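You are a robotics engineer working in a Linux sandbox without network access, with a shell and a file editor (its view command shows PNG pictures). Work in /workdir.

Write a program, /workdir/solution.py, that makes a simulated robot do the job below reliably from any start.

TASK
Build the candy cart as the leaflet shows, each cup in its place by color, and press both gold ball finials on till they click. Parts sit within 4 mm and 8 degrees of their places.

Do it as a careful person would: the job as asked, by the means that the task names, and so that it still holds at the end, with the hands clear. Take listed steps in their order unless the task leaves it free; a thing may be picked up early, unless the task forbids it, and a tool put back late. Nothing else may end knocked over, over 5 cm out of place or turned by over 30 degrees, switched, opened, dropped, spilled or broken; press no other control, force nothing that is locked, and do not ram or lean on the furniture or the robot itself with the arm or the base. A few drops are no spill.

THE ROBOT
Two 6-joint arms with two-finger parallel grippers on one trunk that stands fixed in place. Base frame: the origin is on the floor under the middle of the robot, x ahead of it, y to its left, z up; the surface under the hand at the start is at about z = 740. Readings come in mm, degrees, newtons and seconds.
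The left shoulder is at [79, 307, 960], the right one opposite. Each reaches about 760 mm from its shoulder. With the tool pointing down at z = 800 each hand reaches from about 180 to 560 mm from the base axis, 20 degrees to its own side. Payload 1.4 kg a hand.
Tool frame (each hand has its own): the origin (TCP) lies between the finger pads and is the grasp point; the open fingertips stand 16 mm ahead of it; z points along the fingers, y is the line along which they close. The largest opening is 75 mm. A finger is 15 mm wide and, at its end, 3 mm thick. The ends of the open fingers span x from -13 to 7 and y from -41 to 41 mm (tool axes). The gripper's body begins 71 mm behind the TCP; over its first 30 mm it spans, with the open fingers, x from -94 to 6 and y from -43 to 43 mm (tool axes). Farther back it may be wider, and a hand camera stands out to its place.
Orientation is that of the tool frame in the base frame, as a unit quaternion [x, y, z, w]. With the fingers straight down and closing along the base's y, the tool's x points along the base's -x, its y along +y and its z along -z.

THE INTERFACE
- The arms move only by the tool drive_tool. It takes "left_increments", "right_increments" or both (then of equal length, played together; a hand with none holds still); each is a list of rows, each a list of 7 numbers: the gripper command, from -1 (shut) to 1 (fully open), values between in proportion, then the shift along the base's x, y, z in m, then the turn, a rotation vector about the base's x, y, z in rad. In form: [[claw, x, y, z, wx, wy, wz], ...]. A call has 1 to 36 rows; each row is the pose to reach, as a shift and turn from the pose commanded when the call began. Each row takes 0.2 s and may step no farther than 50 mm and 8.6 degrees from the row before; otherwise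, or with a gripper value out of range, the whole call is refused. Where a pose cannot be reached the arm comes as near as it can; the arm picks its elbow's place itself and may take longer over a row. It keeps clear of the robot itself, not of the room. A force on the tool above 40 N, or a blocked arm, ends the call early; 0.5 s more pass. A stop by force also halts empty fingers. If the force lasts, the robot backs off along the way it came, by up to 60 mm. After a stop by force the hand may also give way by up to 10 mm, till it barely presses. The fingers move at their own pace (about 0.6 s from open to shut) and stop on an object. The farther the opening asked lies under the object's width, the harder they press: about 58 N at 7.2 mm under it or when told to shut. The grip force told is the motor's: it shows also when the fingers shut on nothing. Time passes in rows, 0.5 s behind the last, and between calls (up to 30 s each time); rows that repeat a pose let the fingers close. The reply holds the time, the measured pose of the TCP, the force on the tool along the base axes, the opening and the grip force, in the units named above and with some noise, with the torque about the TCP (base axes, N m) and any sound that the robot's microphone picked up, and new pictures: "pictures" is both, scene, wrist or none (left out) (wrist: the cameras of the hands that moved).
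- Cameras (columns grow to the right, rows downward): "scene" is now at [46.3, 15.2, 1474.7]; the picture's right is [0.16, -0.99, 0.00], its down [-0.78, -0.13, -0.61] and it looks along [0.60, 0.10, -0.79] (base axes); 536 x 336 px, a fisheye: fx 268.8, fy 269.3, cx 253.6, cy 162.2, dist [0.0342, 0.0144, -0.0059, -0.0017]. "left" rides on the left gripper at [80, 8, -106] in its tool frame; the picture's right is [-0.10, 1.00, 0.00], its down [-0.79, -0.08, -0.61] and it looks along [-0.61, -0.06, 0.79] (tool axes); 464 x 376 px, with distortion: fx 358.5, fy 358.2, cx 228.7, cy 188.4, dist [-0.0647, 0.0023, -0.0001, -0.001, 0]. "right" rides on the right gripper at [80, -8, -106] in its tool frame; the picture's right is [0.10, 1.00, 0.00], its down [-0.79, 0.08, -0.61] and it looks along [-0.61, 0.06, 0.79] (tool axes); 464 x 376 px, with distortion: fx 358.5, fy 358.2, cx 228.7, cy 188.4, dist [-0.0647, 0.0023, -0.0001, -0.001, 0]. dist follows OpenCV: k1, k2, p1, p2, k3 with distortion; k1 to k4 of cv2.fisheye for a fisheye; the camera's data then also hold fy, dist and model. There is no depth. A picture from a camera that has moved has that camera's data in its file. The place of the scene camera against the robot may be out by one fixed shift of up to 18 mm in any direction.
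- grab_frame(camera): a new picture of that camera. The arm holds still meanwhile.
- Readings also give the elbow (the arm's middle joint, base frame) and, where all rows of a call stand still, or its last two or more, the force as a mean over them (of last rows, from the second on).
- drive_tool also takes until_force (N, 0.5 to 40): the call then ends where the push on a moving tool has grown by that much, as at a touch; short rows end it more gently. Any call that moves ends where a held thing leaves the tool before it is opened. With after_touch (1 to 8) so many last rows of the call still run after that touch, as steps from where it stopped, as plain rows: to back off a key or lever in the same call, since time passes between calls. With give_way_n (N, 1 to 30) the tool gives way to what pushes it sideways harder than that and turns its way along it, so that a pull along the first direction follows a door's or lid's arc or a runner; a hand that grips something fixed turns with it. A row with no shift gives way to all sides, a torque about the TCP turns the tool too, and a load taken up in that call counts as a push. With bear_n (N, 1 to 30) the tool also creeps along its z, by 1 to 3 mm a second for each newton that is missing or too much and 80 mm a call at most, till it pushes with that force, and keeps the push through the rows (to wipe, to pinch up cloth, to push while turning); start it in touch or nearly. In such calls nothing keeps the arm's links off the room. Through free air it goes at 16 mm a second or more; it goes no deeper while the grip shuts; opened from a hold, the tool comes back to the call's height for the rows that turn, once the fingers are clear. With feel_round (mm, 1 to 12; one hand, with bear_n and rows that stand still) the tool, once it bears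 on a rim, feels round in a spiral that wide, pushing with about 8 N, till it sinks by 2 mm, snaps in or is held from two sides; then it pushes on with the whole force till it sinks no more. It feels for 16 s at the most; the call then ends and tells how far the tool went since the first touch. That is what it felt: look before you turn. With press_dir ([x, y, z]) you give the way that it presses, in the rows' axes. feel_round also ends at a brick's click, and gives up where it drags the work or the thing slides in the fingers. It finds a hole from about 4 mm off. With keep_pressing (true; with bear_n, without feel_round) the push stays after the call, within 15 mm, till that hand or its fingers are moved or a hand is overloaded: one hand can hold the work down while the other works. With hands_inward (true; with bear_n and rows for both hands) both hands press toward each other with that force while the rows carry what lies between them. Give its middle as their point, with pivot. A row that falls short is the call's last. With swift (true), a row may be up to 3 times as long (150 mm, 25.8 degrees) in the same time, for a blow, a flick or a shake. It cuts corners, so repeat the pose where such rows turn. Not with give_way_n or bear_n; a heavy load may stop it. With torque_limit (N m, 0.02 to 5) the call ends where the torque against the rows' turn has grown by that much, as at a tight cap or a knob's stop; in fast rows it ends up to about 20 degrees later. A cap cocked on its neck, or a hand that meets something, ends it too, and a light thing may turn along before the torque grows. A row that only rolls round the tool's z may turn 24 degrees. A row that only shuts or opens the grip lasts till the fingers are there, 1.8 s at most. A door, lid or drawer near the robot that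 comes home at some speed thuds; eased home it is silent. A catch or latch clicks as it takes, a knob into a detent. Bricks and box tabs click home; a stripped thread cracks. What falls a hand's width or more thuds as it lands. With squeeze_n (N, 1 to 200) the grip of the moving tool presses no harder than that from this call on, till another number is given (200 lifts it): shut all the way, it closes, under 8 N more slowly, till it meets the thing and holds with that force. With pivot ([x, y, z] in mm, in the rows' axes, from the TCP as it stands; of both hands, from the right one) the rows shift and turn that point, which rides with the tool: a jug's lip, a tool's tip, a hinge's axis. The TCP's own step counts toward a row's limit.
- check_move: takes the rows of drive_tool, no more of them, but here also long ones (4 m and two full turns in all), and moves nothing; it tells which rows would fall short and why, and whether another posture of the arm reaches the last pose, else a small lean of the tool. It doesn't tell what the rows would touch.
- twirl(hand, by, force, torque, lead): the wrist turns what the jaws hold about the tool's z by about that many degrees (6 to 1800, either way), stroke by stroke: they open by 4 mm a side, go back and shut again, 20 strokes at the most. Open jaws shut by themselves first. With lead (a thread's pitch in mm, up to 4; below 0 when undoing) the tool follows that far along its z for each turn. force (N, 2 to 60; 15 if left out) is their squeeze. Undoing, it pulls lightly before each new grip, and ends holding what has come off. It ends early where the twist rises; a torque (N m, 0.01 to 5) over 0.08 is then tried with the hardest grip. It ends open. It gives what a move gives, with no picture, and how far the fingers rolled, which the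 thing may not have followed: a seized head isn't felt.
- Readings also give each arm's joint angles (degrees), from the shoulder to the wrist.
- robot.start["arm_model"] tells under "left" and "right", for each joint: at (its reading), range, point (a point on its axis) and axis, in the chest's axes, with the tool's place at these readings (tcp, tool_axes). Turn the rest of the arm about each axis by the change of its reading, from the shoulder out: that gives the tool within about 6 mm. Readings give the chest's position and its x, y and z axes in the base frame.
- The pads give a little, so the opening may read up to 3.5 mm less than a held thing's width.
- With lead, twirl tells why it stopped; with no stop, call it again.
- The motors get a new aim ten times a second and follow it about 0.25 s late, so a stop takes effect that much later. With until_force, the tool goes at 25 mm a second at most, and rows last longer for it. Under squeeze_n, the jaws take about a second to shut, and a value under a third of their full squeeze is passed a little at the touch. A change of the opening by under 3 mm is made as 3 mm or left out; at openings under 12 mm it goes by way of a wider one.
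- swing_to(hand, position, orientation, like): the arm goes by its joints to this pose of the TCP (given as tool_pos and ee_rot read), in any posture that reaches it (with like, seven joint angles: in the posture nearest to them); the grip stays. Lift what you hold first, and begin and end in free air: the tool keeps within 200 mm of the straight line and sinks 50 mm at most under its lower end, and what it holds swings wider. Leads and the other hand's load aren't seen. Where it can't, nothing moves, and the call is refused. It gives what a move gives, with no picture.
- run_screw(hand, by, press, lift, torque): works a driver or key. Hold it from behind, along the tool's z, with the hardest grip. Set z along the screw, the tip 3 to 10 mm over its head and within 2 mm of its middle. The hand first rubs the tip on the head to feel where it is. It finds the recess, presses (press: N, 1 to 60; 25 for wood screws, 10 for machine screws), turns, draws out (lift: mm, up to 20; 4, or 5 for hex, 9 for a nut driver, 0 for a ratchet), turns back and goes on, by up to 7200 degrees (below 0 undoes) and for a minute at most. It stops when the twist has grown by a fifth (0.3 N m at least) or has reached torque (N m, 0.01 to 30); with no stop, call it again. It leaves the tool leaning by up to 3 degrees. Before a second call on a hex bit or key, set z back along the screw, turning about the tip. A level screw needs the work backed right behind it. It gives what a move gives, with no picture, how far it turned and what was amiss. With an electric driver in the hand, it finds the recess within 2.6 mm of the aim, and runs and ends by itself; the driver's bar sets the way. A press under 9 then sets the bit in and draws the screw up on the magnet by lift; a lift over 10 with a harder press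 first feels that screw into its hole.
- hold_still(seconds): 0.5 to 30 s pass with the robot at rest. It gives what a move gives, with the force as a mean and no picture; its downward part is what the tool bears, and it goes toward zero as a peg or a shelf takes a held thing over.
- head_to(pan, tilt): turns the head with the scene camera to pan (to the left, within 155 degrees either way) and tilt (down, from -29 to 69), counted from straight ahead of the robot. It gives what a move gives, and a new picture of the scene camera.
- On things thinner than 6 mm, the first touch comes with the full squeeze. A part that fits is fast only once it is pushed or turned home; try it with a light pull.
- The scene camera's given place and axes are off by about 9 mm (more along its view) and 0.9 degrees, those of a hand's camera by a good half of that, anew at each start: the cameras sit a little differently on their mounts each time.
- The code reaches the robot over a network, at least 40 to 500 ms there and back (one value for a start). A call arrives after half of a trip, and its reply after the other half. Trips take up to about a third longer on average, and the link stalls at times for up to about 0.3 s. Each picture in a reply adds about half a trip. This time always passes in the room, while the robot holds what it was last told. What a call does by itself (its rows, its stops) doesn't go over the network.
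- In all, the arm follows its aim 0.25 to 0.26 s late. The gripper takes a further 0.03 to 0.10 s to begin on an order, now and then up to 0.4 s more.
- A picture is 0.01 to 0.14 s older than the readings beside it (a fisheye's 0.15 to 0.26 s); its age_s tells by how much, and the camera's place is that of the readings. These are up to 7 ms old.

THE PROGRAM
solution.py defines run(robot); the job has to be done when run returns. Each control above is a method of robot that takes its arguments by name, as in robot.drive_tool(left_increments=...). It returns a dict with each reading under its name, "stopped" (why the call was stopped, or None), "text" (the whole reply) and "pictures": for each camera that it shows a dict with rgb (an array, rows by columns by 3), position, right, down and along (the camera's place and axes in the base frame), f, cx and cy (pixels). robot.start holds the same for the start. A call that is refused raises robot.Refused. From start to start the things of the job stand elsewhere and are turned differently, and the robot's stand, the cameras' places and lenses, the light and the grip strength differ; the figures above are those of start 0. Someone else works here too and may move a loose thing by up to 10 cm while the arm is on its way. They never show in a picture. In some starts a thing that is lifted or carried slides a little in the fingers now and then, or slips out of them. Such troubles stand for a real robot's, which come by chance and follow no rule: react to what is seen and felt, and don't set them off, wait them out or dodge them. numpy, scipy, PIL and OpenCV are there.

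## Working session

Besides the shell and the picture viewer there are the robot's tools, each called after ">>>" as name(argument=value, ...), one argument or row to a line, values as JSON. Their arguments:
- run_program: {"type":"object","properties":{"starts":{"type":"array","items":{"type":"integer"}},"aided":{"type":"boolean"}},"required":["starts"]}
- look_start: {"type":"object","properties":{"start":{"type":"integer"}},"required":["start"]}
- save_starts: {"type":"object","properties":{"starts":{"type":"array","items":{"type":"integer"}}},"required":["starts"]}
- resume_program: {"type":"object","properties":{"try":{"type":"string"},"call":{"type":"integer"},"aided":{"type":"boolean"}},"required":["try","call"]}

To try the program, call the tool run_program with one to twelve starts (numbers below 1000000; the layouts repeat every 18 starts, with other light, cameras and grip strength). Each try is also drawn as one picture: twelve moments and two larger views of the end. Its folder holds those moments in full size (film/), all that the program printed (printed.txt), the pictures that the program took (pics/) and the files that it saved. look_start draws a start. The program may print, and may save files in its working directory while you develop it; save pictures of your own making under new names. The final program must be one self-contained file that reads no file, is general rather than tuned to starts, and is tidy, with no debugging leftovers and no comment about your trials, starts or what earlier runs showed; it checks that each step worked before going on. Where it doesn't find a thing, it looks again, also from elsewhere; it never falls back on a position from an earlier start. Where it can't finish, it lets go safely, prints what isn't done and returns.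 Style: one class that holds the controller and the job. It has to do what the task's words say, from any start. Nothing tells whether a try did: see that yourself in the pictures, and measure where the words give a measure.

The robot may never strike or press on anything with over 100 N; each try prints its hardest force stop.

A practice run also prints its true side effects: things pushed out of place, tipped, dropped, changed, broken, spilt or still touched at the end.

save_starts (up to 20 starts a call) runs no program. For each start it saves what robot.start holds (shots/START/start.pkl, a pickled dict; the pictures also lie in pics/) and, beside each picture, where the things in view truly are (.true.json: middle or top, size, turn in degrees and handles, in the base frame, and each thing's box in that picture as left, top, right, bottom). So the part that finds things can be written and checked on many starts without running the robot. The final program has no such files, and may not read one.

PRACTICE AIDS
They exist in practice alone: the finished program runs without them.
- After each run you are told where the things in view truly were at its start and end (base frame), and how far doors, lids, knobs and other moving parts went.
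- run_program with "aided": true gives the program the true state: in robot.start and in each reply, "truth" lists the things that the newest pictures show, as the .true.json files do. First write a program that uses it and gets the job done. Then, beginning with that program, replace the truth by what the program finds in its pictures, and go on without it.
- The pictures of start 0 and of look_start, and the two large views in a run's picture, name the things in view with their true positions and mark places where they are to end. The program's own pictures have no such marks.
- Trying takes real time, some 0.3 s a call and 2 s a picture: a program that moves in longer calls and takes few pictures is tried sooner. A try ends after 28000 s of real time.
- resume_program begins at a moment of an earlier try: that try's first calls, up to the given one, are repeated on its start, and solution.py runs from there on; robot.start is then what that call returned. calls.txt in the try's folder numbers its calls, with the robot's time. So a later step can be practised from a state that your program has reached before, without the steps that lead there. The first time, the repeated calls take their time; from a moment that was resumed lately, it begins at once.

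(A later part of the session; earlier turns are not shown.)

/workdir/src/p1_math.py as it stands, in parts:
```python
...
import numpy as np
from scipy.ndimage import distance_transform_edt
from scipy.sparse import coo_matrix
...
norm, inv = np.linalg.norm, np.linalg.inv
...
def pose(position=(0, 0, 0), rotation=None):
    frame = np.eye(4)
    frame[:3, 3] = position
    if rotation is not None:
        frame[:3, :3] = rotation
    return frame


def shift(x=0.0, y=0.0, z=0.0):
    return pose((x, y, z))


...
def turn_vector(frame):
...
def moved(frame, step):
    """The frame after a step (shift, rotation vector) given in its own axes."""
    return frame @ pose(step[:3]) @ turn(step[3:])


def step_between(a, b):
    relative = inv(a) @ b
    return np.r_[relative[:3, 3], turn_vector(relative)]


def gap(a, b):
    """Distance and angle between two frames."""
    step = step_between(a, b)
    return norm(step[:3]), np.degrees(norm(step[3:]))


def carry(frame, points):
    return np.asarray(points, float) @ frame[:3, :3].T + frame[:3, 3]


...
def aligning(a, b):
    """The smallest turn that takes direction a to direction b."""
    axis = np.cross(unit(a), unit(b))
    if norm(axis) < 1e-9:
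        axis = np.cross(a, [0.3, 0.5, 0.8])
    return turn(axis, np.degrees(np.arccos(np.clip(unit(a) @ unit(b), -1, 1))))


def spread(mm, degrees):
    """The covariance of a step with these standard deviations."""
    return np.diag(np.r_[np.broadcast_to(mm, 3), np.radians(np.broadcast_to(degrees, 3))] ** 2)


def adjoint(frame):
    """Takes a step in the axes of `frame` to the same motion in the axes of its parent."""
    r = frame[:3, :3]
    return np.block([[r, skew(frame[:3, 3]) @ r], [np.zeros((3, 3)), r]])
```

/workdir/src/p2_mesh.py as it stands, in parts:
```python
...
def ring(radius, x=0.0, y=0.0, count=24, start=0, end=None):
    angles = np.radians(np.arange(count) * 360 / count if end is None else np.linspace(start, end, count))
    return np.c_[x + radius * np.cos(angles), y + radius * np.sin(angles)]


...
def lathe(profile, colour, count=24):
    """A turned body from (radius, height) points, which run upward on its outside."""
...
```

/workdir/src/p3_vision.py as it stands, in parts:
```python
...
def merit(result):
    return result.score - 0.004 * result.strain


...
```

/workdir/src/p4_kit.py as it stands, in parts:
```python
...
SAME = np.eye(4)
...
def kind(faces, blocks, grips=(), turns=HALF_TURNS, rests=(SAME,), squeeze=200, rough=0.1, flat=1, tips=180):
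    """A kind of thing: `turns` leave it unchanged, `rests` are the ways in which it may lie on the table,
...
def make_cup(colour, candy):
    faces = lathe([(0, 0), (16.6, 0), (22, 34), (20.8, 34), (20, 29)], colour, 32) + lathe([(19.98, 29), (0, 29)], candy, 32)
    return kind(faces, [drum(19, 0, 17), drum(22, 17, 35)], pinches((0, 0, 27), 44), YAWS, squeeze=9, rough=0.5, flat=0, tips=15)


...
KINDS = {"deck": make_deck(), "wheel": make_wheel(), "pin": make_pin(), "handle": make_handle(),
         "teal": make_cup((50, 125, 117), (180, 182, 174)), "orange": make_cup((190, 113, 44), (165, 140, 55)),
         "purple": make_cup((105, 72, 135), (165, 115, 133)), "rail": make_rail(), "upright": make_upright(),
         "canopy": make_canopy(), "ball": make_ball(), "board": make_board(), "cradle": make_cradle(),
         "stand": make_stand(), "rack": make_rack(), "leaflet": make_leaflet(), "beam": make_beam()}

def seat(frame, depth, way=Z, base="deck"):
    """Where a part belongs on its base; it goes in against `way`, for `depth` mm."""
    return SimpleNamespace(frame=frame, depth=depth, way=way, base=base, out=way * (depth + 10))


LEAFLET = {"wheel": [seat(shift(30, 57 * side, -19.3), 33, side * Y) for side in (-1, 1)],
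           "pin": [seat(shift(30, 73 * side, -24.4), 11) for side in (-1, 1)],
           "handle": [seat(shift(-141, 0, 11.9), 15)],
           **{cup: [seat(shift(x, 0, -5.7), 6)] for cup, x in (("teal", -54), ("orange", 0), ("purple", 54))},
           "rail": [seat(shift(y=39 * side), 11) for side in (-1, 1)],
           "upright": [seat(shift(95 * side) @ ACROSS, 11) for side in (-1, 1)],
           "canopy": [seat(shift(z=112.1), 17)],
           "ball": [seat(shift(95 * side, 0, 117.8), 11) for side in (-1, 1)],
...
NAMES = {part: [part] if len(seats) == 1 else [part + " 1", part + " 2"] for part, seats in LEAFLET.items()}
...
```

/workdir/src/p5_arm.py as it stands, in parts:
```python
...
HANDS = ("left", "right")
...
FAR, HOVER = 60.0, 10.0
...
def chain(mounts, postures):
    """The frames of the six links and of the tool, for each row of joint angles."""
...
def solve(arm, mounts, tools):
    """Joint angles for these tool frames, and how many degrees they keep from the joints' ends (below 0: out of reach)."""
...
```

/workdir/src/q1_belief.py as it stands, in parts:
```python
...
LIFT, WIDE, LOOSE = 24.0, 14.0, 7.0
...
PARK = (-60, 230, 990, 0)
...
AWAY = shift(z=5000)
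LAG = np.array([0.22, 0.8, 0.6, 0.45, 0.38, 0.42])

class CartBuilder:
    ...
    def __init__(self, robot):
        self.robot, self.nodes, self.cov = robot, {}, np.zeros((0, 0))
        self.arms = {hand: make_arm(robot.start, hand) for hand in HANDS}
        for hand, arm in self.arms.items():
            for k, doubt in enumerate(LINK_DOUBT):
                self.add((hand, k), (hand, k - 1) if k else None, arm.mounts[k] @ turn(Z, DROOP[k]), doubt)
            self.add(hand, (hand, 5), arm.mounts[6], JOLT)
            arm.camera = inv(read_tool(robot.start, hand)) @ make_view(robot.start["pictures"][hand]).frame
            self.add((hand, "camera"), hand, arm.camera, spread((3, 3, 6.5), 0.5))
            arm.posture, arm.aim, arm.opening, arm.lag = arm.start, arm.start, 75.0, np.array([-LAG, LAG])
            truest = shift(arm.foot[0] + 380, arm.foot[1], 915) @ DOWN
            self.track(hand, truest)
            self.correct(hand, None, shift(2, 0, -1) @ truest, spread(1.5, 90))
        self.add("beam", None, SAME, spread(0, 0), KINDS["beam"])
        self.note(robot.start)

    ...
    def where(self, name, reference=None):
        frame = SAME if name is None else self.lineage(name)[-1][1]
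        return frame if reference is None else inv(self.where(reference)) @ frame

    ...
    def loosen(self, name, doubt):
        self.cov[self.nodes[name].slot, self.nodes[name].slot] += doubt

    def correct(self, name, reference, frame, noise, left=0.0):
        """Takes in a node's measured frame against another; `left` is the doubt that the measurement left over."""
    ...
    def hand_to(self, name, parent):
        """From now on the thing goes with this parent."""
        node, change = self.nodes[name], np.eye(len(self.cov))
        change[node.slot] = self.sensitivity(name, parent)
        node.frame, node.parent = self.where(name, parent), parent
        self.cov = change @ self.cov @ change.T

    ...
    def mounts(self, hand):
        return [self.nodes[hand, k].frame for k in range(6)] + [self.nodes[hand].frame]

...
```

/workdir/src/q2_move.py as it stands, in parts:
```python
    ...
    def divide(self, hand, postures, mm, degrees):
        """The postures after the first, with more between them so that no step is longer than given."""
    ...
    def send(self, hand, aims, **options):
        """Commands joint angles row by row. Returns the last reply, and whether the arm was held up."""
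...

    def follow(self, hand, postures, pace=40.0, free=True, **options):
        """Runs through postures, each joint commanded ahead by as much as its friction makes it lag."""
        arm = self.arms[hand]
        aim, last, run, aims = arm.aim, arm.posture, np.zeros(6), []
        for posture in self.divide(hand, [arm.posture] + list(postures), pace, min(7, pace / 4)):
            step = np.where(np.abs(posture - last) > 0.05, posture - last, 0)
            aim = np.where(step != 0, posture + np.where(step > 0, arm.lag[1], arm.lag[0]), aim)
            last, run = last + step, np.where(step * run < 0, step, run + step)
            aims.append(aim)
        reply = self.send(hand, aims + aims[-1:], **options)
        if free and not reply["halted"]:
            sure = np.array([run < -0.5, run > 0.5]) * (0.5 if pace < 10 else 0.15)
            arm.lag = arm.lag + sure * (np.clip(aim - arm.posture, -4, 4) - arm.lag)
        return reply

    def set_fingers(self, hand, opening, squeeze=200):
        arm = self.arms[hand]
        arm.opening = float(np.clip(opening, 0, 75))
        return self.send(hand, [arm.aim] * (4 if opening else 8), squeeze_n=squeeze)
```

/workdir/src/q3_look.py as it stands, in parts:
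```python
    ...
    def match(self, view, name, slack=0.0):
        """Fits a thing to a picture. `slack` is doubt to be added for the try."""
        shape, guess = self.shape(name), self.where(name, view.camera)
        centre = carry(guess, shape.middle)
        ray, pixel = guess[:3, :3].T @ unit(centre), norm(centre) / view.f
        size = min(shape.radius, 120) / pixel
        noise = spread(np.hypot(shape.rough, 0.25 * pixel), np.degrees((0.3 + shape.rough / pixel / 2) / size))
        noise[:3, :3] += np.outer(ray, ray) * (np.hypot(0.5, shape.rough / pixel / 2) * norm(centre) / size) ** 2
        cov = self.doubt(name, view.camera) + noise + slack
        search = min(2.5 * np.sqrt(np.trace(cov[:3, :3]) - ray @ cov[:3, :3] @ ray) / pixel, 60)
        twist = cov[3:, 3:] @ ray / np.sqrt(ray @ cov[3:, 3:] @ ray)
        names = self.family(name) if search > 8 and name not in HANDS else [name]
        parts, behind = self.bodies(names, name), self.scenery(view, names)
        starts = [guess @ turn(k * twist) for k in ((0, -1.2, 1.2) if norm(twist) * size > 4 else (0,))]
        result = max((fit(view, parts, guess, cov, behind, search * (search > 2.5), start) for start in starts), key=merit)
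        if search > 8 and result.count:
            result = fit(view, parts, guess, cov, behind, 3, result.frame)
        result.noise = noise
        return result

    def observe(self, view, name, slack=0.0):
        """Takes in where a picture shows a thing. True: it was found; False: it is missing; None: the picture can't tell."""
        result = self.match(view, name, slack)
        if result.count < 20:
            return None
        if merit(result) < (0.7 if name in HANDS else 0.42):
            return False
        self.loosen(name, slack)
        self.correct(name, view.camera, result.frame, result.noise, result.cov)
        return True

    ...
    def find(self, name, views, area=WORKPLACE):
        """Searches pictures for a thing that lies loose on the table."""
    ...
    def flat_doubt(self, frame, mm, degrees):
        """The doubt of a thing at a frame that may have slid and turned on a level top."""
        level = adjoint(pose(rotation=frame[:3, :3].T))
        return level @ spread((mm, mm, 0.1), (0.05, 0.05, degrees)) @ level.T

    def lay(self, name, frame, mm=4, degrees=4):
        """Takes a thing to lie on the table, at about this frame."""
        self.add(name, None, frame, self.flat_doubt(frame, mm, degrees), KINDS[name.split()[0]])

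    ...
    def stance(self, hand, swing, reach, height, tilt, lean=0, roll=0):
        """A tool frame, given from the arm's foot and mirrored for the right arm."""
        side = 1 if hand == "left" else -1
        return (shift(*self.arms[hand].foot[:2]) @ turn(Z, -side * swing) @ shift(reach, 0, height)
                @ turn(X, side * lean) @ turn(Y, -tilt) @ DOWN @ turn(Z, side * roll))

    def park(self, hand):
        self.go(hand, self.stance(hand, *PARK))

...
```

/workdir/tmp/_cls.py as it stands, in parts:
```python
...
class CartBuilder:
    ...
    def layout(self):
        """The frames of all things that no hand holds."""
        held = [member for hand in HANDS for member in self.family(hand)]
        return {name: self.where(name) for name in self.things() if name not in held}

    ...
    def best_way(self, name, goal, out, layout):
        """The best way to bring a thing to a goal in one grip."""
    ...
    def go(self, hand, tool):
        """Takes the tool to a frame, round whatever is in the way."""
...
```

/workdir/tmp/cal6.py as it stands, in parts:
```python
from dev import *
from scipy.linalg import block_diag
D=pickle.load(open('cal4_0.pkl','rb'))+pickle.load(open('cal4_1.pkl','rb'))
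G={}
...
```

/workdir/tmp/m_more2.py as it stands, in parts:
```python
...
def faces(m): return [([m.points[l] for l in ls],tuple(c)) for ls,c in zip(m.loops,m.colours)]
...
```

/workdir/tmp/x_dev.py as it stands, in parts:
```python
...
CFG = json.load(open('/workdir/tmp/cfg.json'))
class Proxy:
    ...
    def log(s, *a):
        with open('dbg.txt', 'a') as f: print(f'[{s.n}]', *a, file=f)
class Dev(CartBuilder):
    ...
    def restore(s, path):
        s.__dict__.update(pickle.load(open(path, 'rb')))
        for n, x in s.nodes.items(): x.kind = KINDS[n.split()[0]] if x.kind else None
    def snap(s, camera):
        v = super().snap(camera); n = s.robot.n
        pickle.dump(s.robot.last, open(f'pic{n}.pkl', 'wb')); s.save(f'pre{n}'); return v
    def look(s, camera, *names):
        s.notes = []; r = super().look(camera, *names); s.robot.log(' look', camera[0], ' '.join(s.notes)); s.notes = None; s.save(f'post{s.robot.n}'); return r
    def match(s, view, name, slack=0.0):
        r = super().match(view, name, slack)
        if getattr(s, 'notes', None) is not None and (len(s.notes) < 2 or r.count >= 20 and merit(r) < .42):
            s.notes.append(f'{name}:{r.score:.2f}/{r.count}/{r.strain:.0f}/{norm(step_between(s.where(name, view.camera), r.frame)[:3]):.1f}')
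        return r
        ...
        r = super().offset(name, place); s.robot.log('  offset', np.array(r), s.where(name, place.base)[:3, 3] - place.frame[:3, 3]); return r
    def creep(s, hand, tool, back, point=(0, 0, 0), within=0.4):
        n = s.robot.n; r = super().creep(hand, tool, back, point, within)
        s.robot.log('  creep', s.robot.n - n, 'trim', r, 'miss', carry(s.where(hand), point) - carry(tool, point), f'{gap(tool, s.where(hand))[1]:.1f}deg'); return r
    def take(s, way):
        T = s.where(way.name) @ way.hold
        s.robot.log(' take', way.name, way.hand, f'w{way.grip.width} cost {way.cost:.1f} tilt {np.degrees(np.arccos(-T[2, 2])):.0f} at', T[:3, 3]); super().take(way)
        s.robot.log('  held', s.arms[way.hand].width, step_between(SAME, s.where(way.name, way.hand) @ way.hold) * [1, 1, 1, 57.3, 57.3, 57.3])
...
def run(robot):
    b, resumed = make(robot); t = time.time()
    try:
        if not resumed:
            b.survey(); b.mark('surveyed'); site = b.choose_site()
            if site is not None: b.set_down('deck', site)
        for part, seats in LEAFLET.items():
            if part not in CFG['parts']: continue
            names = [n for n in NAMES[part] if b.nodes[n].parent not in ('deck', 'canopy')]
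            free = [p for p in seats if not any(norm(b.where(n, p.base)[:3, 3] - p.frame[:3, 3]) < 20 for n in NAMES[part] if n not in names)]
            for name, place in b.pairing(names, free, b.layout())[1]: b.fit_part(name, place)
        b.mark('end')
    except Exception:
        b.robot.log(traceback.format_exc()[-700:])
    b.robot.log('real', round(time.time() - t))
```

View /tmp/see.png

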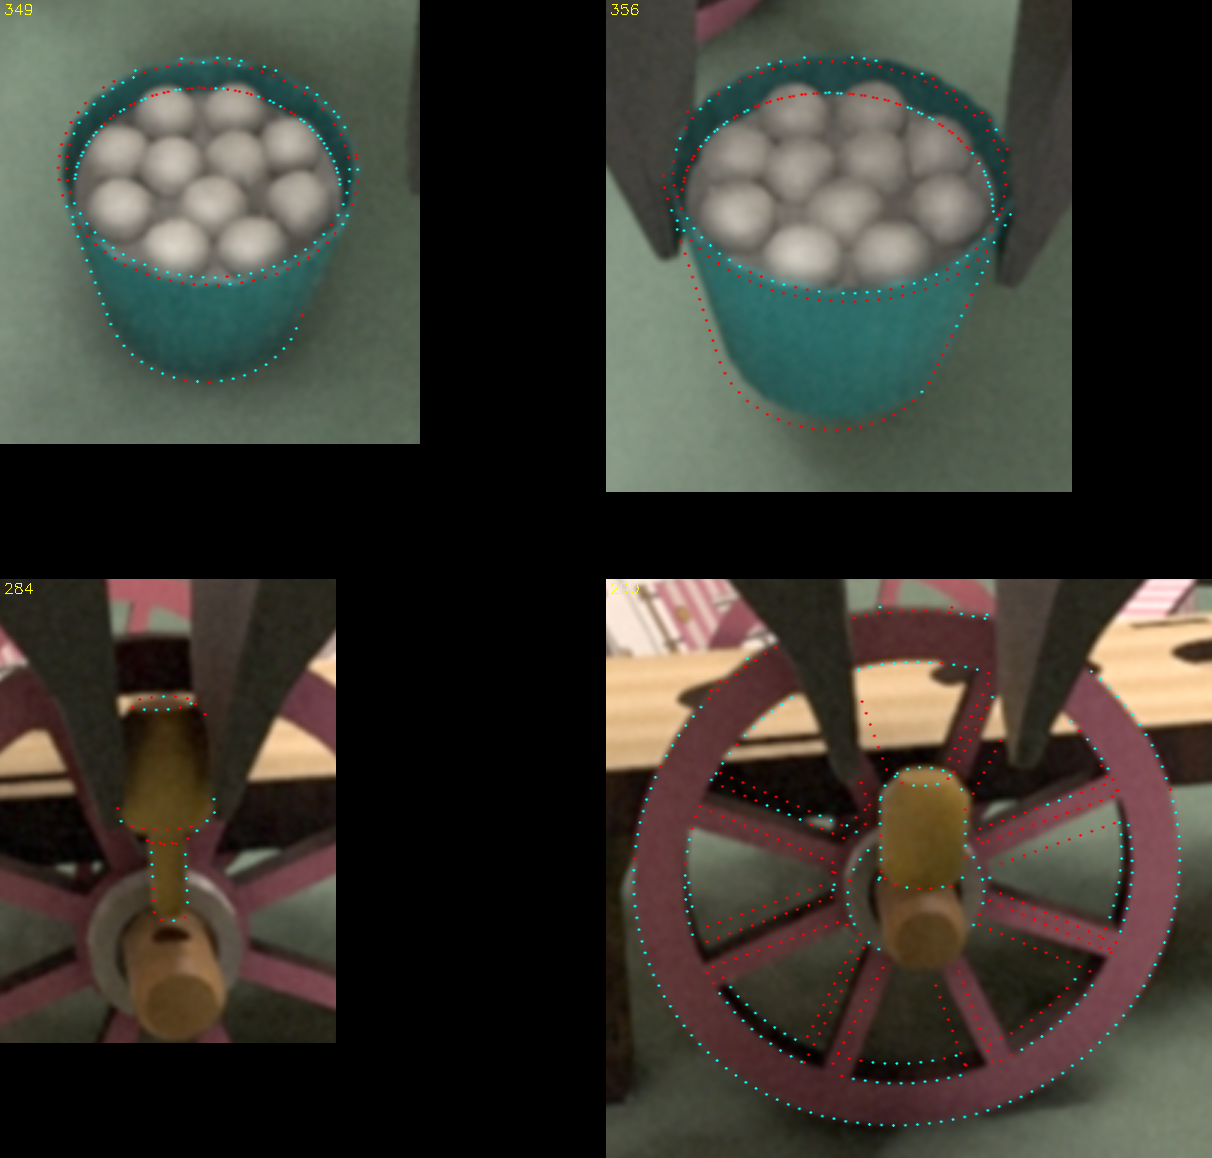

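```bash
cd /workdir; python3 - <<'EOF'
import re
def sub(f,a,b):
    s=open(f).read(); assert s.count(a)==1,(f,a,s.count(a)); open(f,'w').write(s.replace(a,b))
sub('src/p4_kit.py','lathe([(0, 0), (16.6, 0), (22, 34), (20.8, 34), (20, 29)], colour, 32) + lathe([(19.98, 29), (0, 29)], candy, 32)','lathe([(0, 0), (16.6, 0), (21.7, 34), (20, 29)], colour, 32) + lathe([(19.98, 29), (0, 29)], candy, 32)')
sub('src/p4_kit.py','''def seat(frame, depth, way=Z, base="deck"):
    """Where a part belongs on its base; it goes in against `way`, for `depth` mm."""
    return SimpleNamespace(frame=frame, depth=depth, way=way, base=base, out=way * (depth + 10))''','''def seat(frame, depth, way=Z, base="deck", span=20, play=0.4):
    """Where a part belongs on its base. It goes in against `way`, for `depth` mm; it has to be lined up
    to within `play`, as far as `span` from its middle."""
    return SimpleNamespace(frame=frame, depth=depth, way=way, base=base, out=way * (depth + 10), span=span, play=play)''')
sub('src/p4_kit.py','33, side * Y)','33, side * Y, play=0.7)')
sub('src/p4_kit.py','11.9), 15)','11.9), 15, span=35, play=0.7)')
sub('src/p4_kit.py','-5.7), 6)]','-5.7), 6, play=0.7)]')
sub('src/p4_kit.py','39 * side), 11)','39 * side), 11, span=55)')
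sub('src/p4_kit.py','112.1), 17)','112.1), 17, span=95, play=0.6)')
sub('src/q1_belief.py','LAG = np.array([0.22, 0.8, 0.6, 0.45, 0.38, 0.42])','''LAG = np.array([0.26, 0.68, 0.55, 0.33, 0.42, 0.35])
SCATTER = np.array([0.07, 0.07, 0.1, 0.1, 0.05, 0.1])
STIFFNESS = np.array([80, 80, 80, 12, 12, 12]) * 1000.0''')
sub('src/q1_belief.py','arm.posture, arm.aim, arm.opening, arm.lag = arm.start, arm.start, 75.0, np.array([-LAG, LAG])','arm.posture, arm.aim, arm.opening, arm.lag, arm.sag = arm.start, arm.start, 75.0, LAG, np.zeros(6)')
s=open('src/q2_move.py').read()
a=s.index('    def follow'); b=s.index('    def set_fingers')
s=s[:a]+'''    def follow(self, hand, postures, pace=40.0, learn=0.3, **options):
        """Runs through postures. Each joint that moves is commanded ahead by as much as its friction makes it lag;
        the others are left to their friction. How far they end from their aims is learnt at the given rate."""
        arm = self.arms[hand]
        last, side, run, aims = arm.posture, np.zeros(6), np.zeros(6), []
        for posture in self.divide(hand, [arm.posture] + list(postures), pace, min(7, pace / 4)):
            step = np.where(np.abs(posture - last) > 0.05, posture - last, 0)
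            side, run = np.where(step != 0, np.sign(step), side), np.where(step * run < 0, step, run + step)
            if not aims:
                aims.append(last + arm.sag + 0.6 * side * arm.lag)
            last = last + step
            aims.append(last + arm.sag + side * arm.lag)
        reply = self.send(hand, aims, **options)
        if not reply["halted"]:
            short = learn * np.clip(last - arm.posture, -2, 2)
            arm.sag = arm.sag + short * np.where(side != 0, 1, 0.5)
            arm.lag = arm.lag + 0.25 * short * side * (np.abs(run) > 1)
        return reply

    def glide(self, hand, tools, pace, learn=0.3):
        """Takes the tool through frames in straight lines."""
        frames, last = [], self.where(hand)
        for tool in np.reshape(tools, (-1, 4, 4)):
            step = step_between(last, tool)
            frames += [moved(last, part * step) for part in np.linspace(0, 1, int(norm(step[:3]) / 12) + 2)[1:]]
            last = tool
        postures, room = self.postures(hand, frames)
        self.expect(room.min() > -3, f"the {hand} arm can't reach")
        return self.follow(hand, np.clip(postures, *(self.arms[hand].limits + [0.3, -0.3]).T), pace, learn)

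    def slopes(self, hand, point):
        """How a point on the tool shifts and turns with each joint, per radian."""
        frames = chain(self.mounts(hand), self.arms[hand].posture)[0]
        axes = frames[:6, :3, 2]
        return np.c_[np.cross(axes, carry(frames[6], point) - frames[:6, :3, 3]), axes].T

    def nudge(self, hand, tool, point, along, play, span=20):
        """Moves as few joints as will do, till a point on the tool is within `play` of where that tool frame
        would have it. A miss along the given direction counts less; a turn about it counts `span` mm a radian."""
        arm, axial = self.arms[hand], np.outer(along, along)
        weights = block_diag(np.eye(3) - 0.7 * axial, 20 * np.eye(3) + (span - 20) * axial)
        for _ in range(8):
            now = self.where(hand)
            miss = weights @ np.r_[carry(tool, point) - carry(now, point), turn_vector(tool @ inv(now))]
            if norm(miss) < play:
                break
            room = np.minimum(arm.posture - arm.limits[:, 0], arm.limits[:, 1] - arm.posture)
            plans = []
            for used in itertools.product((0, 1), repeat=6):
                slopes = np.radians(weights @ self.slopes(hand, point)) * used
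                step = np.clip(np.linalg.solve(slopes.T @ slopes + 0.01 * np.eye(6), slopes.T @ miss), -room - 0.3, room + 0.3)
                plans.append((norm(slopes @ step - miss) ** 2 + norm(slopes * SCATTER) ** 2 + 9 * (not any(used)), step))
            self.follow(hand, [arm.posture + 0.9 * min(plans, key=lambda plan: plan[0])[1]], learn=0.6)

'''+s[b:]
open('src/q2_move.py','w').write(s)
sub('src/p1_math.py','from scipy.ndimage','from scipy.linalg import block_diag\nfrom scipy.ndimage')
sub('src/q3_look.py','''        result.noise = noise
''','''        result.noise, result.needed = noise, 0.7 if name in HANDS else np.interp(search, (8, 30), (0.3, 0.42))
''')
sub('src/q3_look.py','if merit(result) < (0.7 if name in HANDS else 0.42):','if merit(result) < result.needed:')
EOF
cat > src/q5_hand.py <<'EOF'
    # ------------------------------------------------------------ taking and leaving

    def expect(self, condition, trouble):
        if not condition:
            raise RuntimeError(trouble)

    def take(self, way):
        """Grips a thing and lifts it free."""
        hand, name, grip, shape = way.hand, way.name, way.grip, self.nodes[way.name].kind
        self.set_fingers(hand, grip.width + WIDE)
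        self.go(hand, self.where(name) @ way.hold @ shift(z=-grip.depth - HOVER))
        self.loosen(name, self.flat_doubt(self.where(name), 0.5, 0.3))
        self.expect(self.look(hand, name)[0], f"the {name} isn't where it was")
        tool = self.where(name) @ way.hold
        self.glide(hand, tool @ shift(z=-grip.depth - 3), 6)
        self.nudge(hand, tool @ shift(z=-grip.depth - 3), (0, 0, 8), tool[:3, 2], 1.2)
        self.expect(self.look(hand, name)[0], f"the {name} isn't where it was")
        tool = self.where(name) @ way.hold
        self.glide(hand, tool, 4, 0)
        self.nudge(hand, tool, (0, 0, 8), tool[:3, 2], 0.7)
        self.set_fingers(hand, 0, shape.squeeze)
        self.expect(abs(self.arms[hand].width + 1 - grip.width) < 3, f"the fingers missed the {name}")
        self.hand_to(name, hand)
        self.loosen(name, spread(0.7, 1))
        self.centre(way)
        self.glide(hand, pose(LIFT * Z) @ self.where(hand), 5)
        self.look(hand, name)

    def centre(self, way):
        """Takes in that the fingers hold a thing between them, and flat if it has flat faces."""
        step = step_between(SAME, self.where(way.name, way.hand) @ way.hold)
        flat = self.nodes[way.name].kind.flat
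        frame = moved(SAME, step * [1, 0, 1, 1 - flat, 1, 1 - flat]) @ inv(way.hold)
        noise = spread((50, 0.15, 50), (0.3, 30, 0.3) if flat else 30)
        self.correct(way.name, way.hand, frame, adjoint(way.hold) @ noise @ adjoint(way.hold).T)

    def aim(self, way, place, out=0.0):
        """The tool frame that holds a thing so far out of its seat."""
        return self.where(place.base) @ pose(out * place.way) @ place.frame @ way.turned @ self.where(way.hand, way.name)

    def offset(self, name, place):
        """How far a thing is out of its seat along its way in and across it, and by how many degrees it is turned."""
        frames = self.where(name, place.base) @ self.nodes[name].kind.turns
        frame = frames[np.einsum("kij,ij->k", frames[:, :3, :3], place.frame[:3, :3]).argmax()]
        miss, twist = frame[:3, 3] - place.frame[:3, 3], np.degrees(turn_vector(inv(place.frame) @ frame))
        return miss @ place.way, norm(np.cross(miss, place.way)), norm(twist * self.nodes[name].kind.shows)

    def review(self, way, place, slide):
        """Looks at the thing in the hand and at its base, after a touch that may have moved either."""
        self.loosen("deck", self.flat_doubt(self.where("deck"), slide, slide / 2))
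        self.loosen(way.name, spread(0.5, 0.7))
        self.centre(way)
        self.look(way.hand, place.base, way.name)
        return self.offset(way.name, place)[0]

    def line_up(self, way, place):
        """Holds the thing just before the mouth of its seat."""
        hand, out = way.hand, self.where(place.base)[:3, :3] @ place.way
        self.glide(hand, self.aim(way, place, place.depth + 3), 4)
        for _ in range(3):
            self.nudge(hand, self.aim(way, place, place.depth + 2.5), self.where(way.name, hand)[:3, 3], out, place.play, place.span)
            self.look(hand, place.base, way.name)
            if self.offset(way.name, place)[1] < place.play + 0.2:
                break

    def push_in(self, way, place):
        """Pushes the thing lightly toward its seat, and circles where it catches. Returns how far out it ends."""
        hand, stuck, out = way.hand, 0, self.offset(way.name, place)[0]
        across = self.where(place.base)[:3, :3] @ aligning(Z, place.way)[:3, :2]
        while stuck < 5 and out > (1.8 if stuck else 0.4):
            before = out
            goal = self.aim(way, place, max(out - (7 if out > place.depth else 5 if stuck else 12), -2))
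            circles = [pose(across @ point) @ goal for size in (0.5, 0.9, 1.2) for point in ring(size * (stuck + 0.7), count=8)]
            self.glide(hand, [goal] + (circles + [goal] if stuck else []), 2.5, 0)
            out = self.offset(way.name, place)[0] if place.way[2] else self.review(way, place, 3)
            stuck += out > min(before, place.depth) - 1.5
        return out

    def insert(self, way, place):
        """Brings the thing in the hand into its seat."""
        hand, name = way.hand, way.name
        self.go(hand, self.aim(way, place, place.depth + 10))
        self.look(hand, place.base, name)
        for _ in range(4):
            self.line_up(way, place)
            self.push_in(way, place)
            if self.review(way, place, 1.5) < 2.2:
                return
            self.glide(hand, self.aim(way, place, place.depth + 4), 4, 0)
            self.review(way, place, 1.5)
        self.expect(False, f"the {name} won't go in")

    def press(self, way, place):
        """Presses the thing in the hand down, harder and harder, till it clicks."""
        hand, arm = way.hand, self.arms[way.hand]
        point, start = self.where(way.name, hand)[:3, 3], self.where(hand)
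        trim = np.zeros(6)
        for force in range(3, 37, 3):
            slopes = self.slopes(hand, point)
            lead = np.degrees(-force * slopes[2] / STIFFNESS)
            reply = self.send(hand, np.linspace(arm.aim, arm.posture * 0 + self.postures(hand, pose([0, 0, self.where(hand)[2, 3] - start[2, 3]]) @ start)[0][0] + arm.sag + lead + trim, 4)[1:])
            now = self.where(hand)
            self.robot.log('   press', force, reply[hand + '_ft_force'], carry(now, point) - carry(start, point), np.degrees(turn_vector(now @ inv(start))), reply['text'][-100:] if 'click' in reply['text'] else '')
            if "click" in reply["text"] or reply["halted"]:
                break

    def leave(self, way, base):
        """Lets go of a thing, and draws the hand back."""
        hand, name = way.hand, way.name
        self.follow(hand, [self.arms[hand].posture], learn=0)
        self.hand_to(name, base)
        self.set_fingers(hand, way.grip.width + LOOSE)
        self.glide(hand, self.where(hand) @ shift(z=-way.grip.depth - HOVER), 5, 0)

    def fit_part(self, name, place):
        base = self.where(place.base)
        way = self.best_way(name, base @ place.frame, base[:3, :3] @ place.out, self.layout())
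        self.expect(np.isfinite(way.cost), f"no arm can fit the {name}")
        self.make_room(way.hand)
        self.take(way)
        self.insert(way, place)
        if name in NAMES["ball"]:
            self.press(way, place)
        self.leave(way, place.base)
        self.loosen("deck", self.flat_doubt(self.where("deck"), 1, 0.5))
        self.loosen(name, spread(1, 1.5))
        self.look(way.hand, place.base, name)
        self.offset(name, place)

    def make_room(self, hand):
        other = HANDS[hand == "left"]
        if gap(self.where(other), self.stance(other, *PARK))[0] > 30:
            self.park(other)

    def set_down(self, name, frame):
        """Moves a thing to another place on the table."""
        way = self.best_way(name, frame, LIFT * Z, self.layout())
        self.expect(np.isfinite(way.cost), f"no arm can move the {name}")
        self.make_room(way.hand)
        self.take(way)
        place = seat(frame, 0, base=None)
        self.go(way.hand, self.aim(way, place, LIFT))
        self.look(way.hand, name)
        self.glide(way.hand, self.aim(way, place, -1.5), 3, 0)
        self.leave(way, None)
        self.lay(name, frame @ way.turned, 3, 2)
        self.expect(self.look(way.hand, name)[0], f"the {name} doesn't stand where it was put")
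EOF
cd tmp; python3 - <<'EOF'
s=open('x_dev.py').read()
a=s.index('    def creep'); b=s.index('    def take')
s=s[:a]+'''    def nudge(s, hand, tool, point, along, play, span=20):
        n = s.robot.n; m0 = carry(s.where(hand), point) - carry(tool, point); super().nudge(hand, tool, point, along, play, span)
        s.robot.log('  nudge', s.robot.n - n, m0, '->', carry(s.where(hand), point) - carry(tool, point), f'{gap(tool, s.where(hand))[1]:.1f}deg')
'''+s[b:]
s=s.replace("        for n, x in s.nodes.items(): x.kind = KINDS","        for a in s.arms.values():\n            if not hasattr(a, 'sag'): a.lag, a.sag = LAG, np.zeros(6)\n        for n, x in s.nodes.items(): x.kind = KINDS")
s=s.replace("merit(r) < .42","merit(r) < r.needed")
s=s.replace("        for part, seats in LEAFLET.items():\n","        if CFG.get('exec'): exec(CFG['exec'], globals(), {'b': b})\n        for part, seats in LEAFLET.items():\n")
open('x_dev.py','w').write(s)
EOF
python3 build.py x_dev.py; cat > cfg.json <<'EOF'
{"try":"020_start1","call":345,"parts":["teal","orange","purple","rail","upright","canopy","ball","board"],"exec":"b.park('left'); b.robot.log(b.find('canopy',[b.snap('scene')]), b.where('canopy')[:3,3])"}
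EOF
head -2 ../runs/020_start1/calls.txt; tail -1 ../runs/020_start1/calls.txt
```

```text
1609 lines
1 2.8 s drive_tool
2 6.4 s drive_tool
356 534.9 s grab_frame
```

>>> resume_program(
  try="020_start1",
  call=345,
)

```text
start 1: the program ran to its end; ended at 997 s after 306 calls; force stops 0; side effects: none; picture: runs/023_start1/film.png
truly, at the start (base frame, mm): plywood cart deck middle [393.0, 106.0, 784.0], turned -91.0 degrees; pink cart wheel middle [295.0, 407.0, 791.0], turned -90.0 degrees; white scalloped rail middle [355.0, 355.0, 765.0], turned -90.0 degrees; white cart upright middle [480.0, 400.0, 817.0], turned -90.0 degrees; pink cart wheel middle [295.0, 303.0, 791.0], turned -90.0 degrees; gold axle pin middle [277.0, -374.0, 754.0], turned -107.0 degrees; white scalloped rail middle [415.0, 355.0, 765.0], turned -90.0 degrees; white cart upright middle [480.0, 310.0, 817.0], turned -90.0 degrees; teal candy cup middle [454.0, -96.0, 757.0], turned 171.0 degrees; orange candy cup middle [345.0, -407.0, 757.0], turned -4.0 degrees; purple candy cup middle [385.0, -152.0, 757.0], turned 66.0 degrees; striped canopy middle [489.0, -258.0, 759.0], turned -90.0 degrees; candy chalkboard middle [285.0, -187.0, 784.0], turned -90.0 degrees; cart handle middle [275.0, 120.0, 761.0], turned 0.0 degrees; gold ball finial middle [264.0, -280.0, 751.0], turned 135.0 degrees; gold ball finial middle [390.0, -308.0, 751.0], turned 133.0 degrees
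truly, at the end (base frame, mm): plywood cart deck middle [407.0, 41.0, 784.0], turned 27.0 degrees; pink cart wheel middle [428.0, 116.0, 786.0], turned -153.0 degrees; white scalloped rail middle [446.0, 17.0, 812.0], turned -153.0 degrees; white cart upright middle [512.0, 95.0, 864.0], turned 117.0 degrees; pink cart wheel middle [480.0, 15.0, 786.0], turned -153.0 degrees; gold axle pin middle [488.0, 1.0, 794.0], turned 143.0 degrees; white scalloped rail middle [410.0, 87.0, 812.0], turned -153.0 degrees; white cart upright middle [343.0, 8.0, 864.0], turned 117.0 degrees; teal candy cup middle [380.0, 27.0, 817.0], turned 157.0 degrees; orange candy cup middle [427.0, 51.0, 817.0], turned 26.0 degrees; purple candy cup middle [476.0, 76.0, 817.0], turned 134.0 degrees; striped canopy middle [473.0, -330.0, 759.0], turned -90.0 degrees; candy chalkboard middle [285.0, -187.0, 784.0], turned -90.0 degrees; cart handle middle [303.0, -14.0, 818.0], turned 27.0 degrees; gold ball finial middle [264.0, -280.0, 751.0], turned 135.0 degrees; gold ball finial middle [390.0, -308.0, 751.0], turned 133.0 degrees
```

```bash
cd /workdir; cat $(ls -d runs/* | tail -1)/dbg.txt
```

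```text
[347] True [ 489.6 -256.5  757.3]
[347] == fit teal [-54.    0.   -5.7] t=518
[347]  take teal right w44 cost 0.8 tilt 10 at [454.2 -96.2 774.9]
[350]  look r teal:0.56/231/1/2.0 canopy:0.02/197/0/0.6
[352]   nudge 1 [2.3 1.  1.9] -> [-0.4 -0.4  1.1] 0.5deg
[353]  look r teal:0.57/241/2/1.5 canopy:0.01/228/1/1.2
[357]   nudge 3 [-1.8 -1.1 -2.8] -> [-0.1 -0.5 -0.7] 0.3deg
[360]  look r teal:0.52/256/3/1.9 canopy:0.01/197/0/0.6
[360]   held 42.1 [-1.7  0.  -1.   0.3  0.1  0.9]
[362]  look r deck:0.84/546/6/2.0 teal:0.54/252/2/1.6
[365]   nudge 2 [ 0.5 -1.1 -0.4] -> [-0.2 -0.3  0.5] 0.7deg
[366]  look r deck:0.83/612/11/1.3 teal:0.47/253/1/0.4
[366]   offset [8.1 1.6 0.5] [-1.6  0.2  8.1]
[368]   nudge 2 [-1.5 -0.6 -0.4] -> [-0.1 -0.3 -0.8] 0.1deg
[369]  look r deck:0.84/616/2/0.4 teal:0.50/250/1/0.6
[369]   offset [7.4 1.  0.1] [-0.7 -0.7  7.4]
[372]   nudge 3 [-0.3 -0.9 -1.1] -> [-0.2  0.1  1.3] 0.3deg
[373]  look r deck:0.83/610/3/0.7 teal:0.47/255/0/0.5
[373]   offset [9.  1.2 0.3] [-1.1 -0.4  9. ]
[373]   offset [9.  1.2 0.3] [-1.1 -0.4  9. ]
[374]   offset [3.3 0.9 0.4] [0.6 0.7 3.3]
[375]   offset [-0.8  1.1  0.2] [ 0.5 -1.  -0.8]
[376]  look r deck:0.70/985/5/1.3 teal:0.52/221/1/0.7
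[376]   offset [0.  0.9 0.2] [-0.6 -0.7  0. ]
[380]  look r deck:0.84/653/5/1.4 teal:0.60/202/2/2.0
[380]   offset [0.  0.9 1.2] [-0.7 -0.6  0. ]
[380] == fit orange [ 0.   0.  -5.7] t=561
[380]  take orange right w44 cost 0.9 tilt 10 at [ 343.5 -407.8  774.9]
[383]  look r orange:0.54/240/9/3.2 canopy:0.08/220/8/2.8
[385]   nudge 1 [-2.2  1.3  0.1] -> [-0.1 -0.3  0.8] 0.8deg
[386]  look r orange:0.58/242/3/0.7 canopy:0.07/170/0/0.2
[388]   nudge 1 [-0.2  0.9 -0.1] -> [-0.4  0.1  0.3] 0.4deg
[391]  look r orange:0.48/257/2/1.0 canopy:0.10/158/4/2.4
[391]   held 42.1 [-0.9 -0.   0.2 -0.3 -0.9  1.2]
[393]  look r deck:0.85/405/1/0.9 orange:0.43/257/1/1.1
[398]   nudge 4 [-1.1 -0.2 -1.7] -> [ 0.1  0.5 -1.1] 0.3deg
[399]  look r deck:0.86/446/5/0.9 orange:0.39/249/5/1.5
[399]   offset [6.4 1.  0.8] [-1.   0.3  6.4]
[407]   nudge 8 [-1.  -0.2 -2.1] -> [-0.6  1.8  2.3] 1.0deg
[408]  look r deck:0.86/418/1/0.3 orange:0.38/256/1/0.4
[408]   offset [10.3  1.2  1. ] [-0.4  1.1 10.3]
[411]   nudge 3 [-0.9  0.8  1.8] -> [ 0.2  0.1 -0.7] 0.8deg
[412]  look r deck:0.86/438/7/0.8 orange:0.39/254/1/0.5
[412]   offset [7.4 0.9 0.9] [-0.8  0.4  7.4]
[412]   offset [7.4 0.9 0.9] [-0.8  0.4  7.4]
[413]   offset [2.3 0.7 0.1] [0.7 0.1 2.3]
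[414]   offset [-0.   1.8  0.3] [ 1.8  0.1 -0. ]
[415]  look r deck:0.72/1297/0/0.7 orange:0.43/224/1/0.9
[415]   offset [-0.5  1.4  0.2] [ 0.9 -1.1 -0.5]
[419]  look r deck:0.85/471/2/1.5 orange:0.53/209/3/2.3
[419]   offset [-0.1  1.2  0.9] [ 0.7 -0.9 -0.1]
[419] == fit purple [54.   0.  -5.7] t=610
[419]  take purple right w44 cost 0.9 tilt 20 at [ 383.4 -150.5  774.5]
[422]  look r purple:0.51/221/7/4.4 canopy:0.08/632/6/3.1
[427]   nudge 4 [0.3 1.6 3.1] -> [ 0.7  0.2 -0.9] 0.6deg
[428]  look r purple:0.48/235/3/2.0 canopy:0.09/607/1/0.6
[430]   nudge 1 [-1.1 -0.2  0.2] -> [0.2 0.  0.1] 0.4deg
[433]  look r purple:0.44/246/2/1.2 leaflet:0.98/50/0/3.4 canopy:0.11/490/4/2.9
[433]   held 42.1 [ 0.6 -0.  -0.4  0.8  0.3 -1.2]
[435]  look r deck:0.60/1327/19/2.4 purple:0.44/225/1/0.5
[437]   nudge 1 [-1.1 -1.4 -2. ] -> [0.2 0.2 0. ] 0.6deg
[438]  look r deck:0.87/396/4/0.8 purple:0.43/233/1/0.6
[438]   offset [9.2 0.1 0.3] [-0.1 -0.   9.2]
[438]   offset [9.2 0.1 0.3] [-0.1 -0.   9.2]
[439]   offset [0.5 1.4 0.2] [ 0.2 -1.4  0.5]
[440]   offset [-0.3  1.   0.4] [ 0.9  0.4 -0.3]
[441]  look r deck:0.65/1450/1/0.9 purple:0.45/206/2/1.2
[441]   offset [-0.6  0.9  0.5] [ 0.7 -0.6 -0.6]
[445]  look r deck:0.62/1415/5/1.6 purple:0.51/188/2/2.0
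[445]   offset [-0.9  1.4  0.8] [ 1.1 -0.9 -0.9]
[445] == fit rail 1 [  0. -39.   0.] t=650
[446]  take rail 1 left w6 cost 2.3 tilt 10 at [355.4 347.5 779.1]
[449]  look l rail 1:0.59/275/1/1.2 rack:0.91/163/1/0.5
[450]   nudge 0 [ 0.6 -0.3 -0.2] -> [ 0.6 -0.3 -0.2] 0.3deg
[451]  look l rail 1:0.59/280/12/1.3 rack:0.89/169/3/0.2
[460]   nudge 8 [-1.5  1.2 -0.5] -> [-0.7  0.3  0.7] 0.7deg
[463]  look l rail 1:0.63/257/1/0.9 rack:0.90/180/1/0.6
[463]   held 5.1 [ 1.7  0.   0.4 -0.1  0.2  0.1]
[465]  look l deck:0.87/230/4/1.9 rail 1:0.68/253/0/0.4
[474]   nudge 8 [1.5 1.5 2. ] -> [-0.3  0.4 -0.7] 0.7deg
[475]  look l deck:0.85/286/6/1.2 rail 1:0.73/246/1/0.3
[475]   offset [11.3  1.3  0.5] [ 0.2  1.3 11.3]
[483]   nudge 8 [-0.4  1.2 -2.2] -> [-0.3  1.4 -0.4] 0.8deg
[484]  look l deck:0.84/276/3/0.5 rail 1:0.72/246/0/0.1
[484]   offset [12.6  1.6  0.7] [ 0.4  1.6 12.6]
[492]   nudge 8 [-0.4  1.6 -0.9] -> [-0.3 -0.7  0.3] 1.0deg
[493]  look l deck:0.84/261/7/1.0 rail 1:0.65/258/2/0.2
[493]   offset [14.   0.5  1. ] [ 0.5  0.2 14. ]
[493]   offset [14.   0.5  1. ] [ 0.5  0.2 14. ]
[494]   offset [11.1  3.4  0.8] [ 1.5 -3.  11.1]
[495]   offset [11.5  3.6  1.2] [ 1.9 -3.  11.5]
[497]   offset [11.3  4.2  0.7] [ 1.7 -3.8 11.3]
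[499]   offset [11.4  4.2  0.6] [ 1.7 -3.9 11.4]
[501]   offset [2.8 0.7 0.2] [-0.5 -0.6  2.8]
[503]   offset [0.  1.4 0.3] [-0.6 -1.2  0. ]
[504]  look l deck:0.66/1414/1/1.1 rail 1:0.68/231/1/0.5
[504]   offset [-0.2  0.3  0.5] [ 0.2 -0.1 -0.2]
[508]  look l deck:0.77/351/1/1.0 rail 1:0.62/240/0/0.5
[508]   offset [-0.6  0.7  0.6] [ 0.7 -0.  -0.6]
[508] == fit rail 2 [ 0. 39.  0.] t=775
[508]  take rail 2 left w6 cost 2.1 tilt 10 at [415.6 347.4 779. ]
[511]  look l rail 2:0.59/256/2/1.4 rack:0.87/164/1/0.6
[513]   nudge 1 [1.  1.3 0.2] -> [1.  0.3 0.5] 0.4deg
[514]  look l rail 2:0.57/276/2/0.5 rack:0.88/161/2/1.2
[517]   nudge 2 [0.8 0.1 0.9] -> [-0.2 -0.2  0.9] 0.8deg
[520]  look l rail 2:0.58/245/1/0.7 rack:0.89/167/1/0.9
[520]   held 5.1 [ 0.4  0.   0.8  0.  -0.3  0.1]
[522]  look l deck:0.68/183/7/2.3 rail 2:0.67/244/0/0.2
[531]   nudge 8 [-0.  -1.3  0.5] -> [-0.3 -0.1  0.8] 0.3deg
[532]  look l deck:0.78/136/5/0.7 rail 2:0.71/256/0/0.2
[532]   offset [13.8  1.2  0.3] [ 0.4  1.2 13.8]
[533]   nudge 1 [-0.2  1.2  0.3] -> [-0.1  0.2  0.5] 0.3deg
[534]  look l deck:0.79/145/0/0.2 rail 2:0.70/254/1/0.1
[534]   offset [13.8  0.6  0.2] [ 0.1  0.6 13.8]
[534]   offset [13.8  0.6  0.2] [ 0.1  0.6 13.8]
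[535]   offset [8.9 0.9 0.1] [-0.7 -0.5  8.9]
[536]   offset [-0.3  0.5  0.2] [ 0.5  0.1 -0.3]
[537]  look l deck:0.60/1102/1/0.8 rail 2:0.67/234/1/0.3
[537]   offset [-0.1  0.1  0.2] [ 0.  -0.1 -0.1]
[541]  look l deck:0.86/106/3/1.8 rail 2:0.64/237/2/1.4
[541]   offset [0.3 0.3 0.7] [-0.3  0.1  0.3]
[541] == fit upright 1 [-95.   0.   0.] t=817
[541]  take upright 1 left w6 cost 0.9 tilt 20 at [480.6 307.8 839.8]
[544]  look l upright 1:0.70/145/2/1.1 rack:0.91/166/3/1.9
[545]   nudge 0 [ 0.2 -0.7  1.2] -> [ 0.2 -0.7  1.2] 0.4deg
[546]  look l upright 1:0.69/161/2/0.9 rack:0.91/156/2/1.7
[551]   nudge 4 [ 0.9  0.4 -0.1] -> [-0.  -0.2  0.7] 0.4deg
[554]  look l upright 1:0.66/206/2/0.9 rack:0.90/158/2/1.5
[554]   held 5.1 [ 0.8  0.   0.7  0.3 -0.  -0.2]
[556]  look l deck:0.69/220/2/1.2 upright 1:0.70/204/0/0.2 canopy:0.05/272/0/0.7
[557]   nudge 0 [-0.1  0.2  0. ] -> [-0.1  0.2  0. ] 0.2deg
[558]  look l deck:0.63/244/21/1.6 upright 1:0.70/207/0/0.3 canopy:0.06/258/0/0.4
[558]   offset [14.1  1.9  0.2] [-1.9 -0.3 14.1]
[561]   nudge 3 [-1.5 -1.2  0.6] -> [-0.1 -0.1  0.8] 0.7deg
[562]  look l deck:0.72/259/2/0.4 upright 1:0.70/204/0/0.1 canopy:0.05/262/0/0.6
[562]   offset [14.2  0.8  0.7] [-0.8 -0.1 14.2]
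[563]   nudge 1 [-0.6 -0.5  0.7] -> [0.  0.2 0.5] 0.7deg
[564]  look l deck:0.73/250/1/0.3 upright 1:0.69/207/0/0.1 canopy:0.06/262/0/0.5
[564]   offset [14.1  0.6  0.7] [-0.6 -0.2 14.1]
[564]   offset [14.1  0.6  0.7] [-0.6 -0.2 14.1]
[565]   offset [10.4  2.4  0.3] [ 1.6 -1.8 10.4]
[566]   offset [10.8  3.4  0.6] [-0.3 -3.3 10.8]
[567]   offset [10.9  3.5  0.8] [ 1.1 -3.4 10.9]
[569]   offset [10.8  4.6  0.8] [ 0.9 -4.5 10.8]
[571]   offset [10.8  3.4  0.7] [ 0.6 -3.4 10.8]
[572]  look l deck:0.67/1194/1/1.3 upright 1:0.70/206/0/0.2 canopy:0.05/255/0/0.6
[572]   offset [11.   3.6  0.6] [ 1.2 -3.4 11. ]
[574]  look l deck:0.75/242/0/0.4 upright 1:0.68/206/0/0.1 canopy:0.06/253/1/0.7
[574]   offset [15.6  0.4  0.3] [ 0.1 -0.3 15.6]
[583]   nudge 8 [ 0.8 -0.5  0.7] -> [ 0.5  0.  -0.7] 0.8deg
[584]  look l deck:0.69/265/8/0.9 upright 1:0.67/208/0/0.3 canopy:0.06/244/0/0.7
[584]   offset [13.4  0.9  0.7] [-0.8 -0.4 13.4]
[592]   nudge 8 [-0.5 -0.7 -0. ] -> [ 0.1 -0.5 -1.3] 0.5deg
[593]  look l deck:0.71/267/1/0.3 upright 1:0.68/207/0/0.1 canopy:0.05/249/0/1.0
[593]   offset [12.6  0.9  0.4] [-0.7 -0.6 12.6]
[601]   nudge 8 [-0.4 -0.8 -0.9] -> [ 0.  -0.1  0.8] 0.3deg
[602]  look l deck:0.72/255/1/0.2 upright 1:0.67/206/0/0.1 canopy:0.06/255/0/0.8
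[602]   offset [14.5  0.5  0.3] [-0.5 -0.1 14.5]
[602]   offset [14.5  0.5  0.3] [-0.5 -0.1 14.5]
[603]   offset [8.2 0.8 0.3] [0.8 0.1 8.2]
[604]   offset [-0.6  0.9  0.4] [-0.5 -0.7 -0.6]
[605]  look l deck:0.67/1270/1/1.0 upright 1:0.66/211/0/0.2 canopy:0.05/230/3/2.6
[605]   offset [-0.2  0.7  0.5] [-0.3 -0.6 -0.2]
[609]  look l deck:0.64/143/3/2.2 upright 1:0.79/129/1/1.3 canopy:0.14/338/4/3.7
[609]   offset [-0.6  1.1  0.3] [-0.2 -1.  -0.6]
[609] == fit upright 2 [95.  0.  0.] t=930
[609]  take upright 2 left w6 cost 0.8 tilt 30 at [480.5 396.6 838.9]
[612]  look l upright 2:0.77/160/3/1.7 rack:0.91/171/2/1.1
[614]   nudge 1 [ 1.6 -0.2  1.9] -> [-0.3  0.1  0.7] 0.1deg
[615]  look l upright 2:0.74/166/2/0.9 rack:0.91/176/1/0.6
[616]   nudge 0 [-0.1  0.1  0. ] -> [-0.1  0.1  0. ] 0.1deg
[619]  look l upright 2:0.66/218/2/0.7 rack:0.90/207/3/1.5
[619]   held 5.1 [-0.3 -0.  -0.8  0.2  0.  -0.1]
[621]  look l deck:0.78/78/3/1.9 upright 2:0.66/215/0/0.4 canopy:0.26/470/4/4.9
[630]   nudge 8 [-0.9  1.1  0.9] -> [-0.2  0.7  1.1] 0.9deg
[631]  look l deck:0.76/105/6/1.2 upright 2:0.66/219/0/0.3 canopy:0.26/467/1/2.2
[631]   offset [14.9  1.3  0.7] [-1.1  0.7 14.9]
[636]   nudge 5 [-1.3  0.1  1.4] -> [-0.1  0.2 -0.3] 0.6deg
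[637]  look l deck:0.78/98/0/0.2 upright 2:0.65/218/0/0.1 canopy:0.25/472/1/2.1
[637]   offset [13.5  0.7  0.6] [-0.7 -0.2 13.5]
[639]   nudge 2 [-0.5 -0.5  0. ] -> [ 0.2  0.3 -0.4] 0.5deg
[640]  look l deck:0.79/93/0/0.2 upright 2:0.66/217/0/0.0 canopy:0.25/463/1/1.1
[640]   offset [13.3  0.6  0.5] [-0.5 -0.1 13.3]
[640]   offset [13.3  0.6  0.5] [-0.5 -0.1 13.3]
[641]   offset [5.3 2.  0.3] [1.6 1.2 5.3]
[642]   offset [-0.6  0.8  0.2] [-0.4 -0.7 -0.6]
[643]  look l deck:0.80/88/0/1.0 upright 2:0.63/219/0/0.3 canopy:0.24/462/1/2.5
[643]   offset [-0.1  0.9  0.3] [-0.1 -0.9 -0.1]
[647]  look l deck:0.62/91/2/2.1 upright 2:0.87/134/0/0.8 canopy:0.29/424/2/3.7
[647]   offset [-0.5  1.3  0.3] [ 0.1 -1.3 -0.5]
[647] == fit canopy [  0.    0.  112.1] t=984
[648]  take canopy right w22 cost 0.8 tilt 30 at [ 489.6 -260.4  780.7]
[651]  look r canopy:0.28/794/5/2.7 leaflet:0.85/80/1/8.1
[651] ay)
    ~~~~~~~~~^^^^^
  File "solution.py", line 1587, in take
    s.robot.log(' take', way.name, way.hand, f'w{way.grip.width} cost {way.cost:.1f} tilt {np.degrees(np.arccos(-T[2, 2])):.0f} at', T[:3, 3]); super().take(way)
                                                                                                                                                ~~~~~~~~~~~~^^^^^
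  File "solution.py", line 1408, in take
    self.expect(self.look(hand, name)[0], f"the {name} isn't where it was")
    ~~~~~~~~~~~^^^^^^^^^^^^^^^^^^^^^^^^^^^^^^^^^^^^^^^^^^^^^^^^^^^^^^^^^^^^
  File "solution.py", line 1400, in expect
    raise RuntimeError(trouble)
RuntimeError: the canopy isn't where it was

[651] real 464
```

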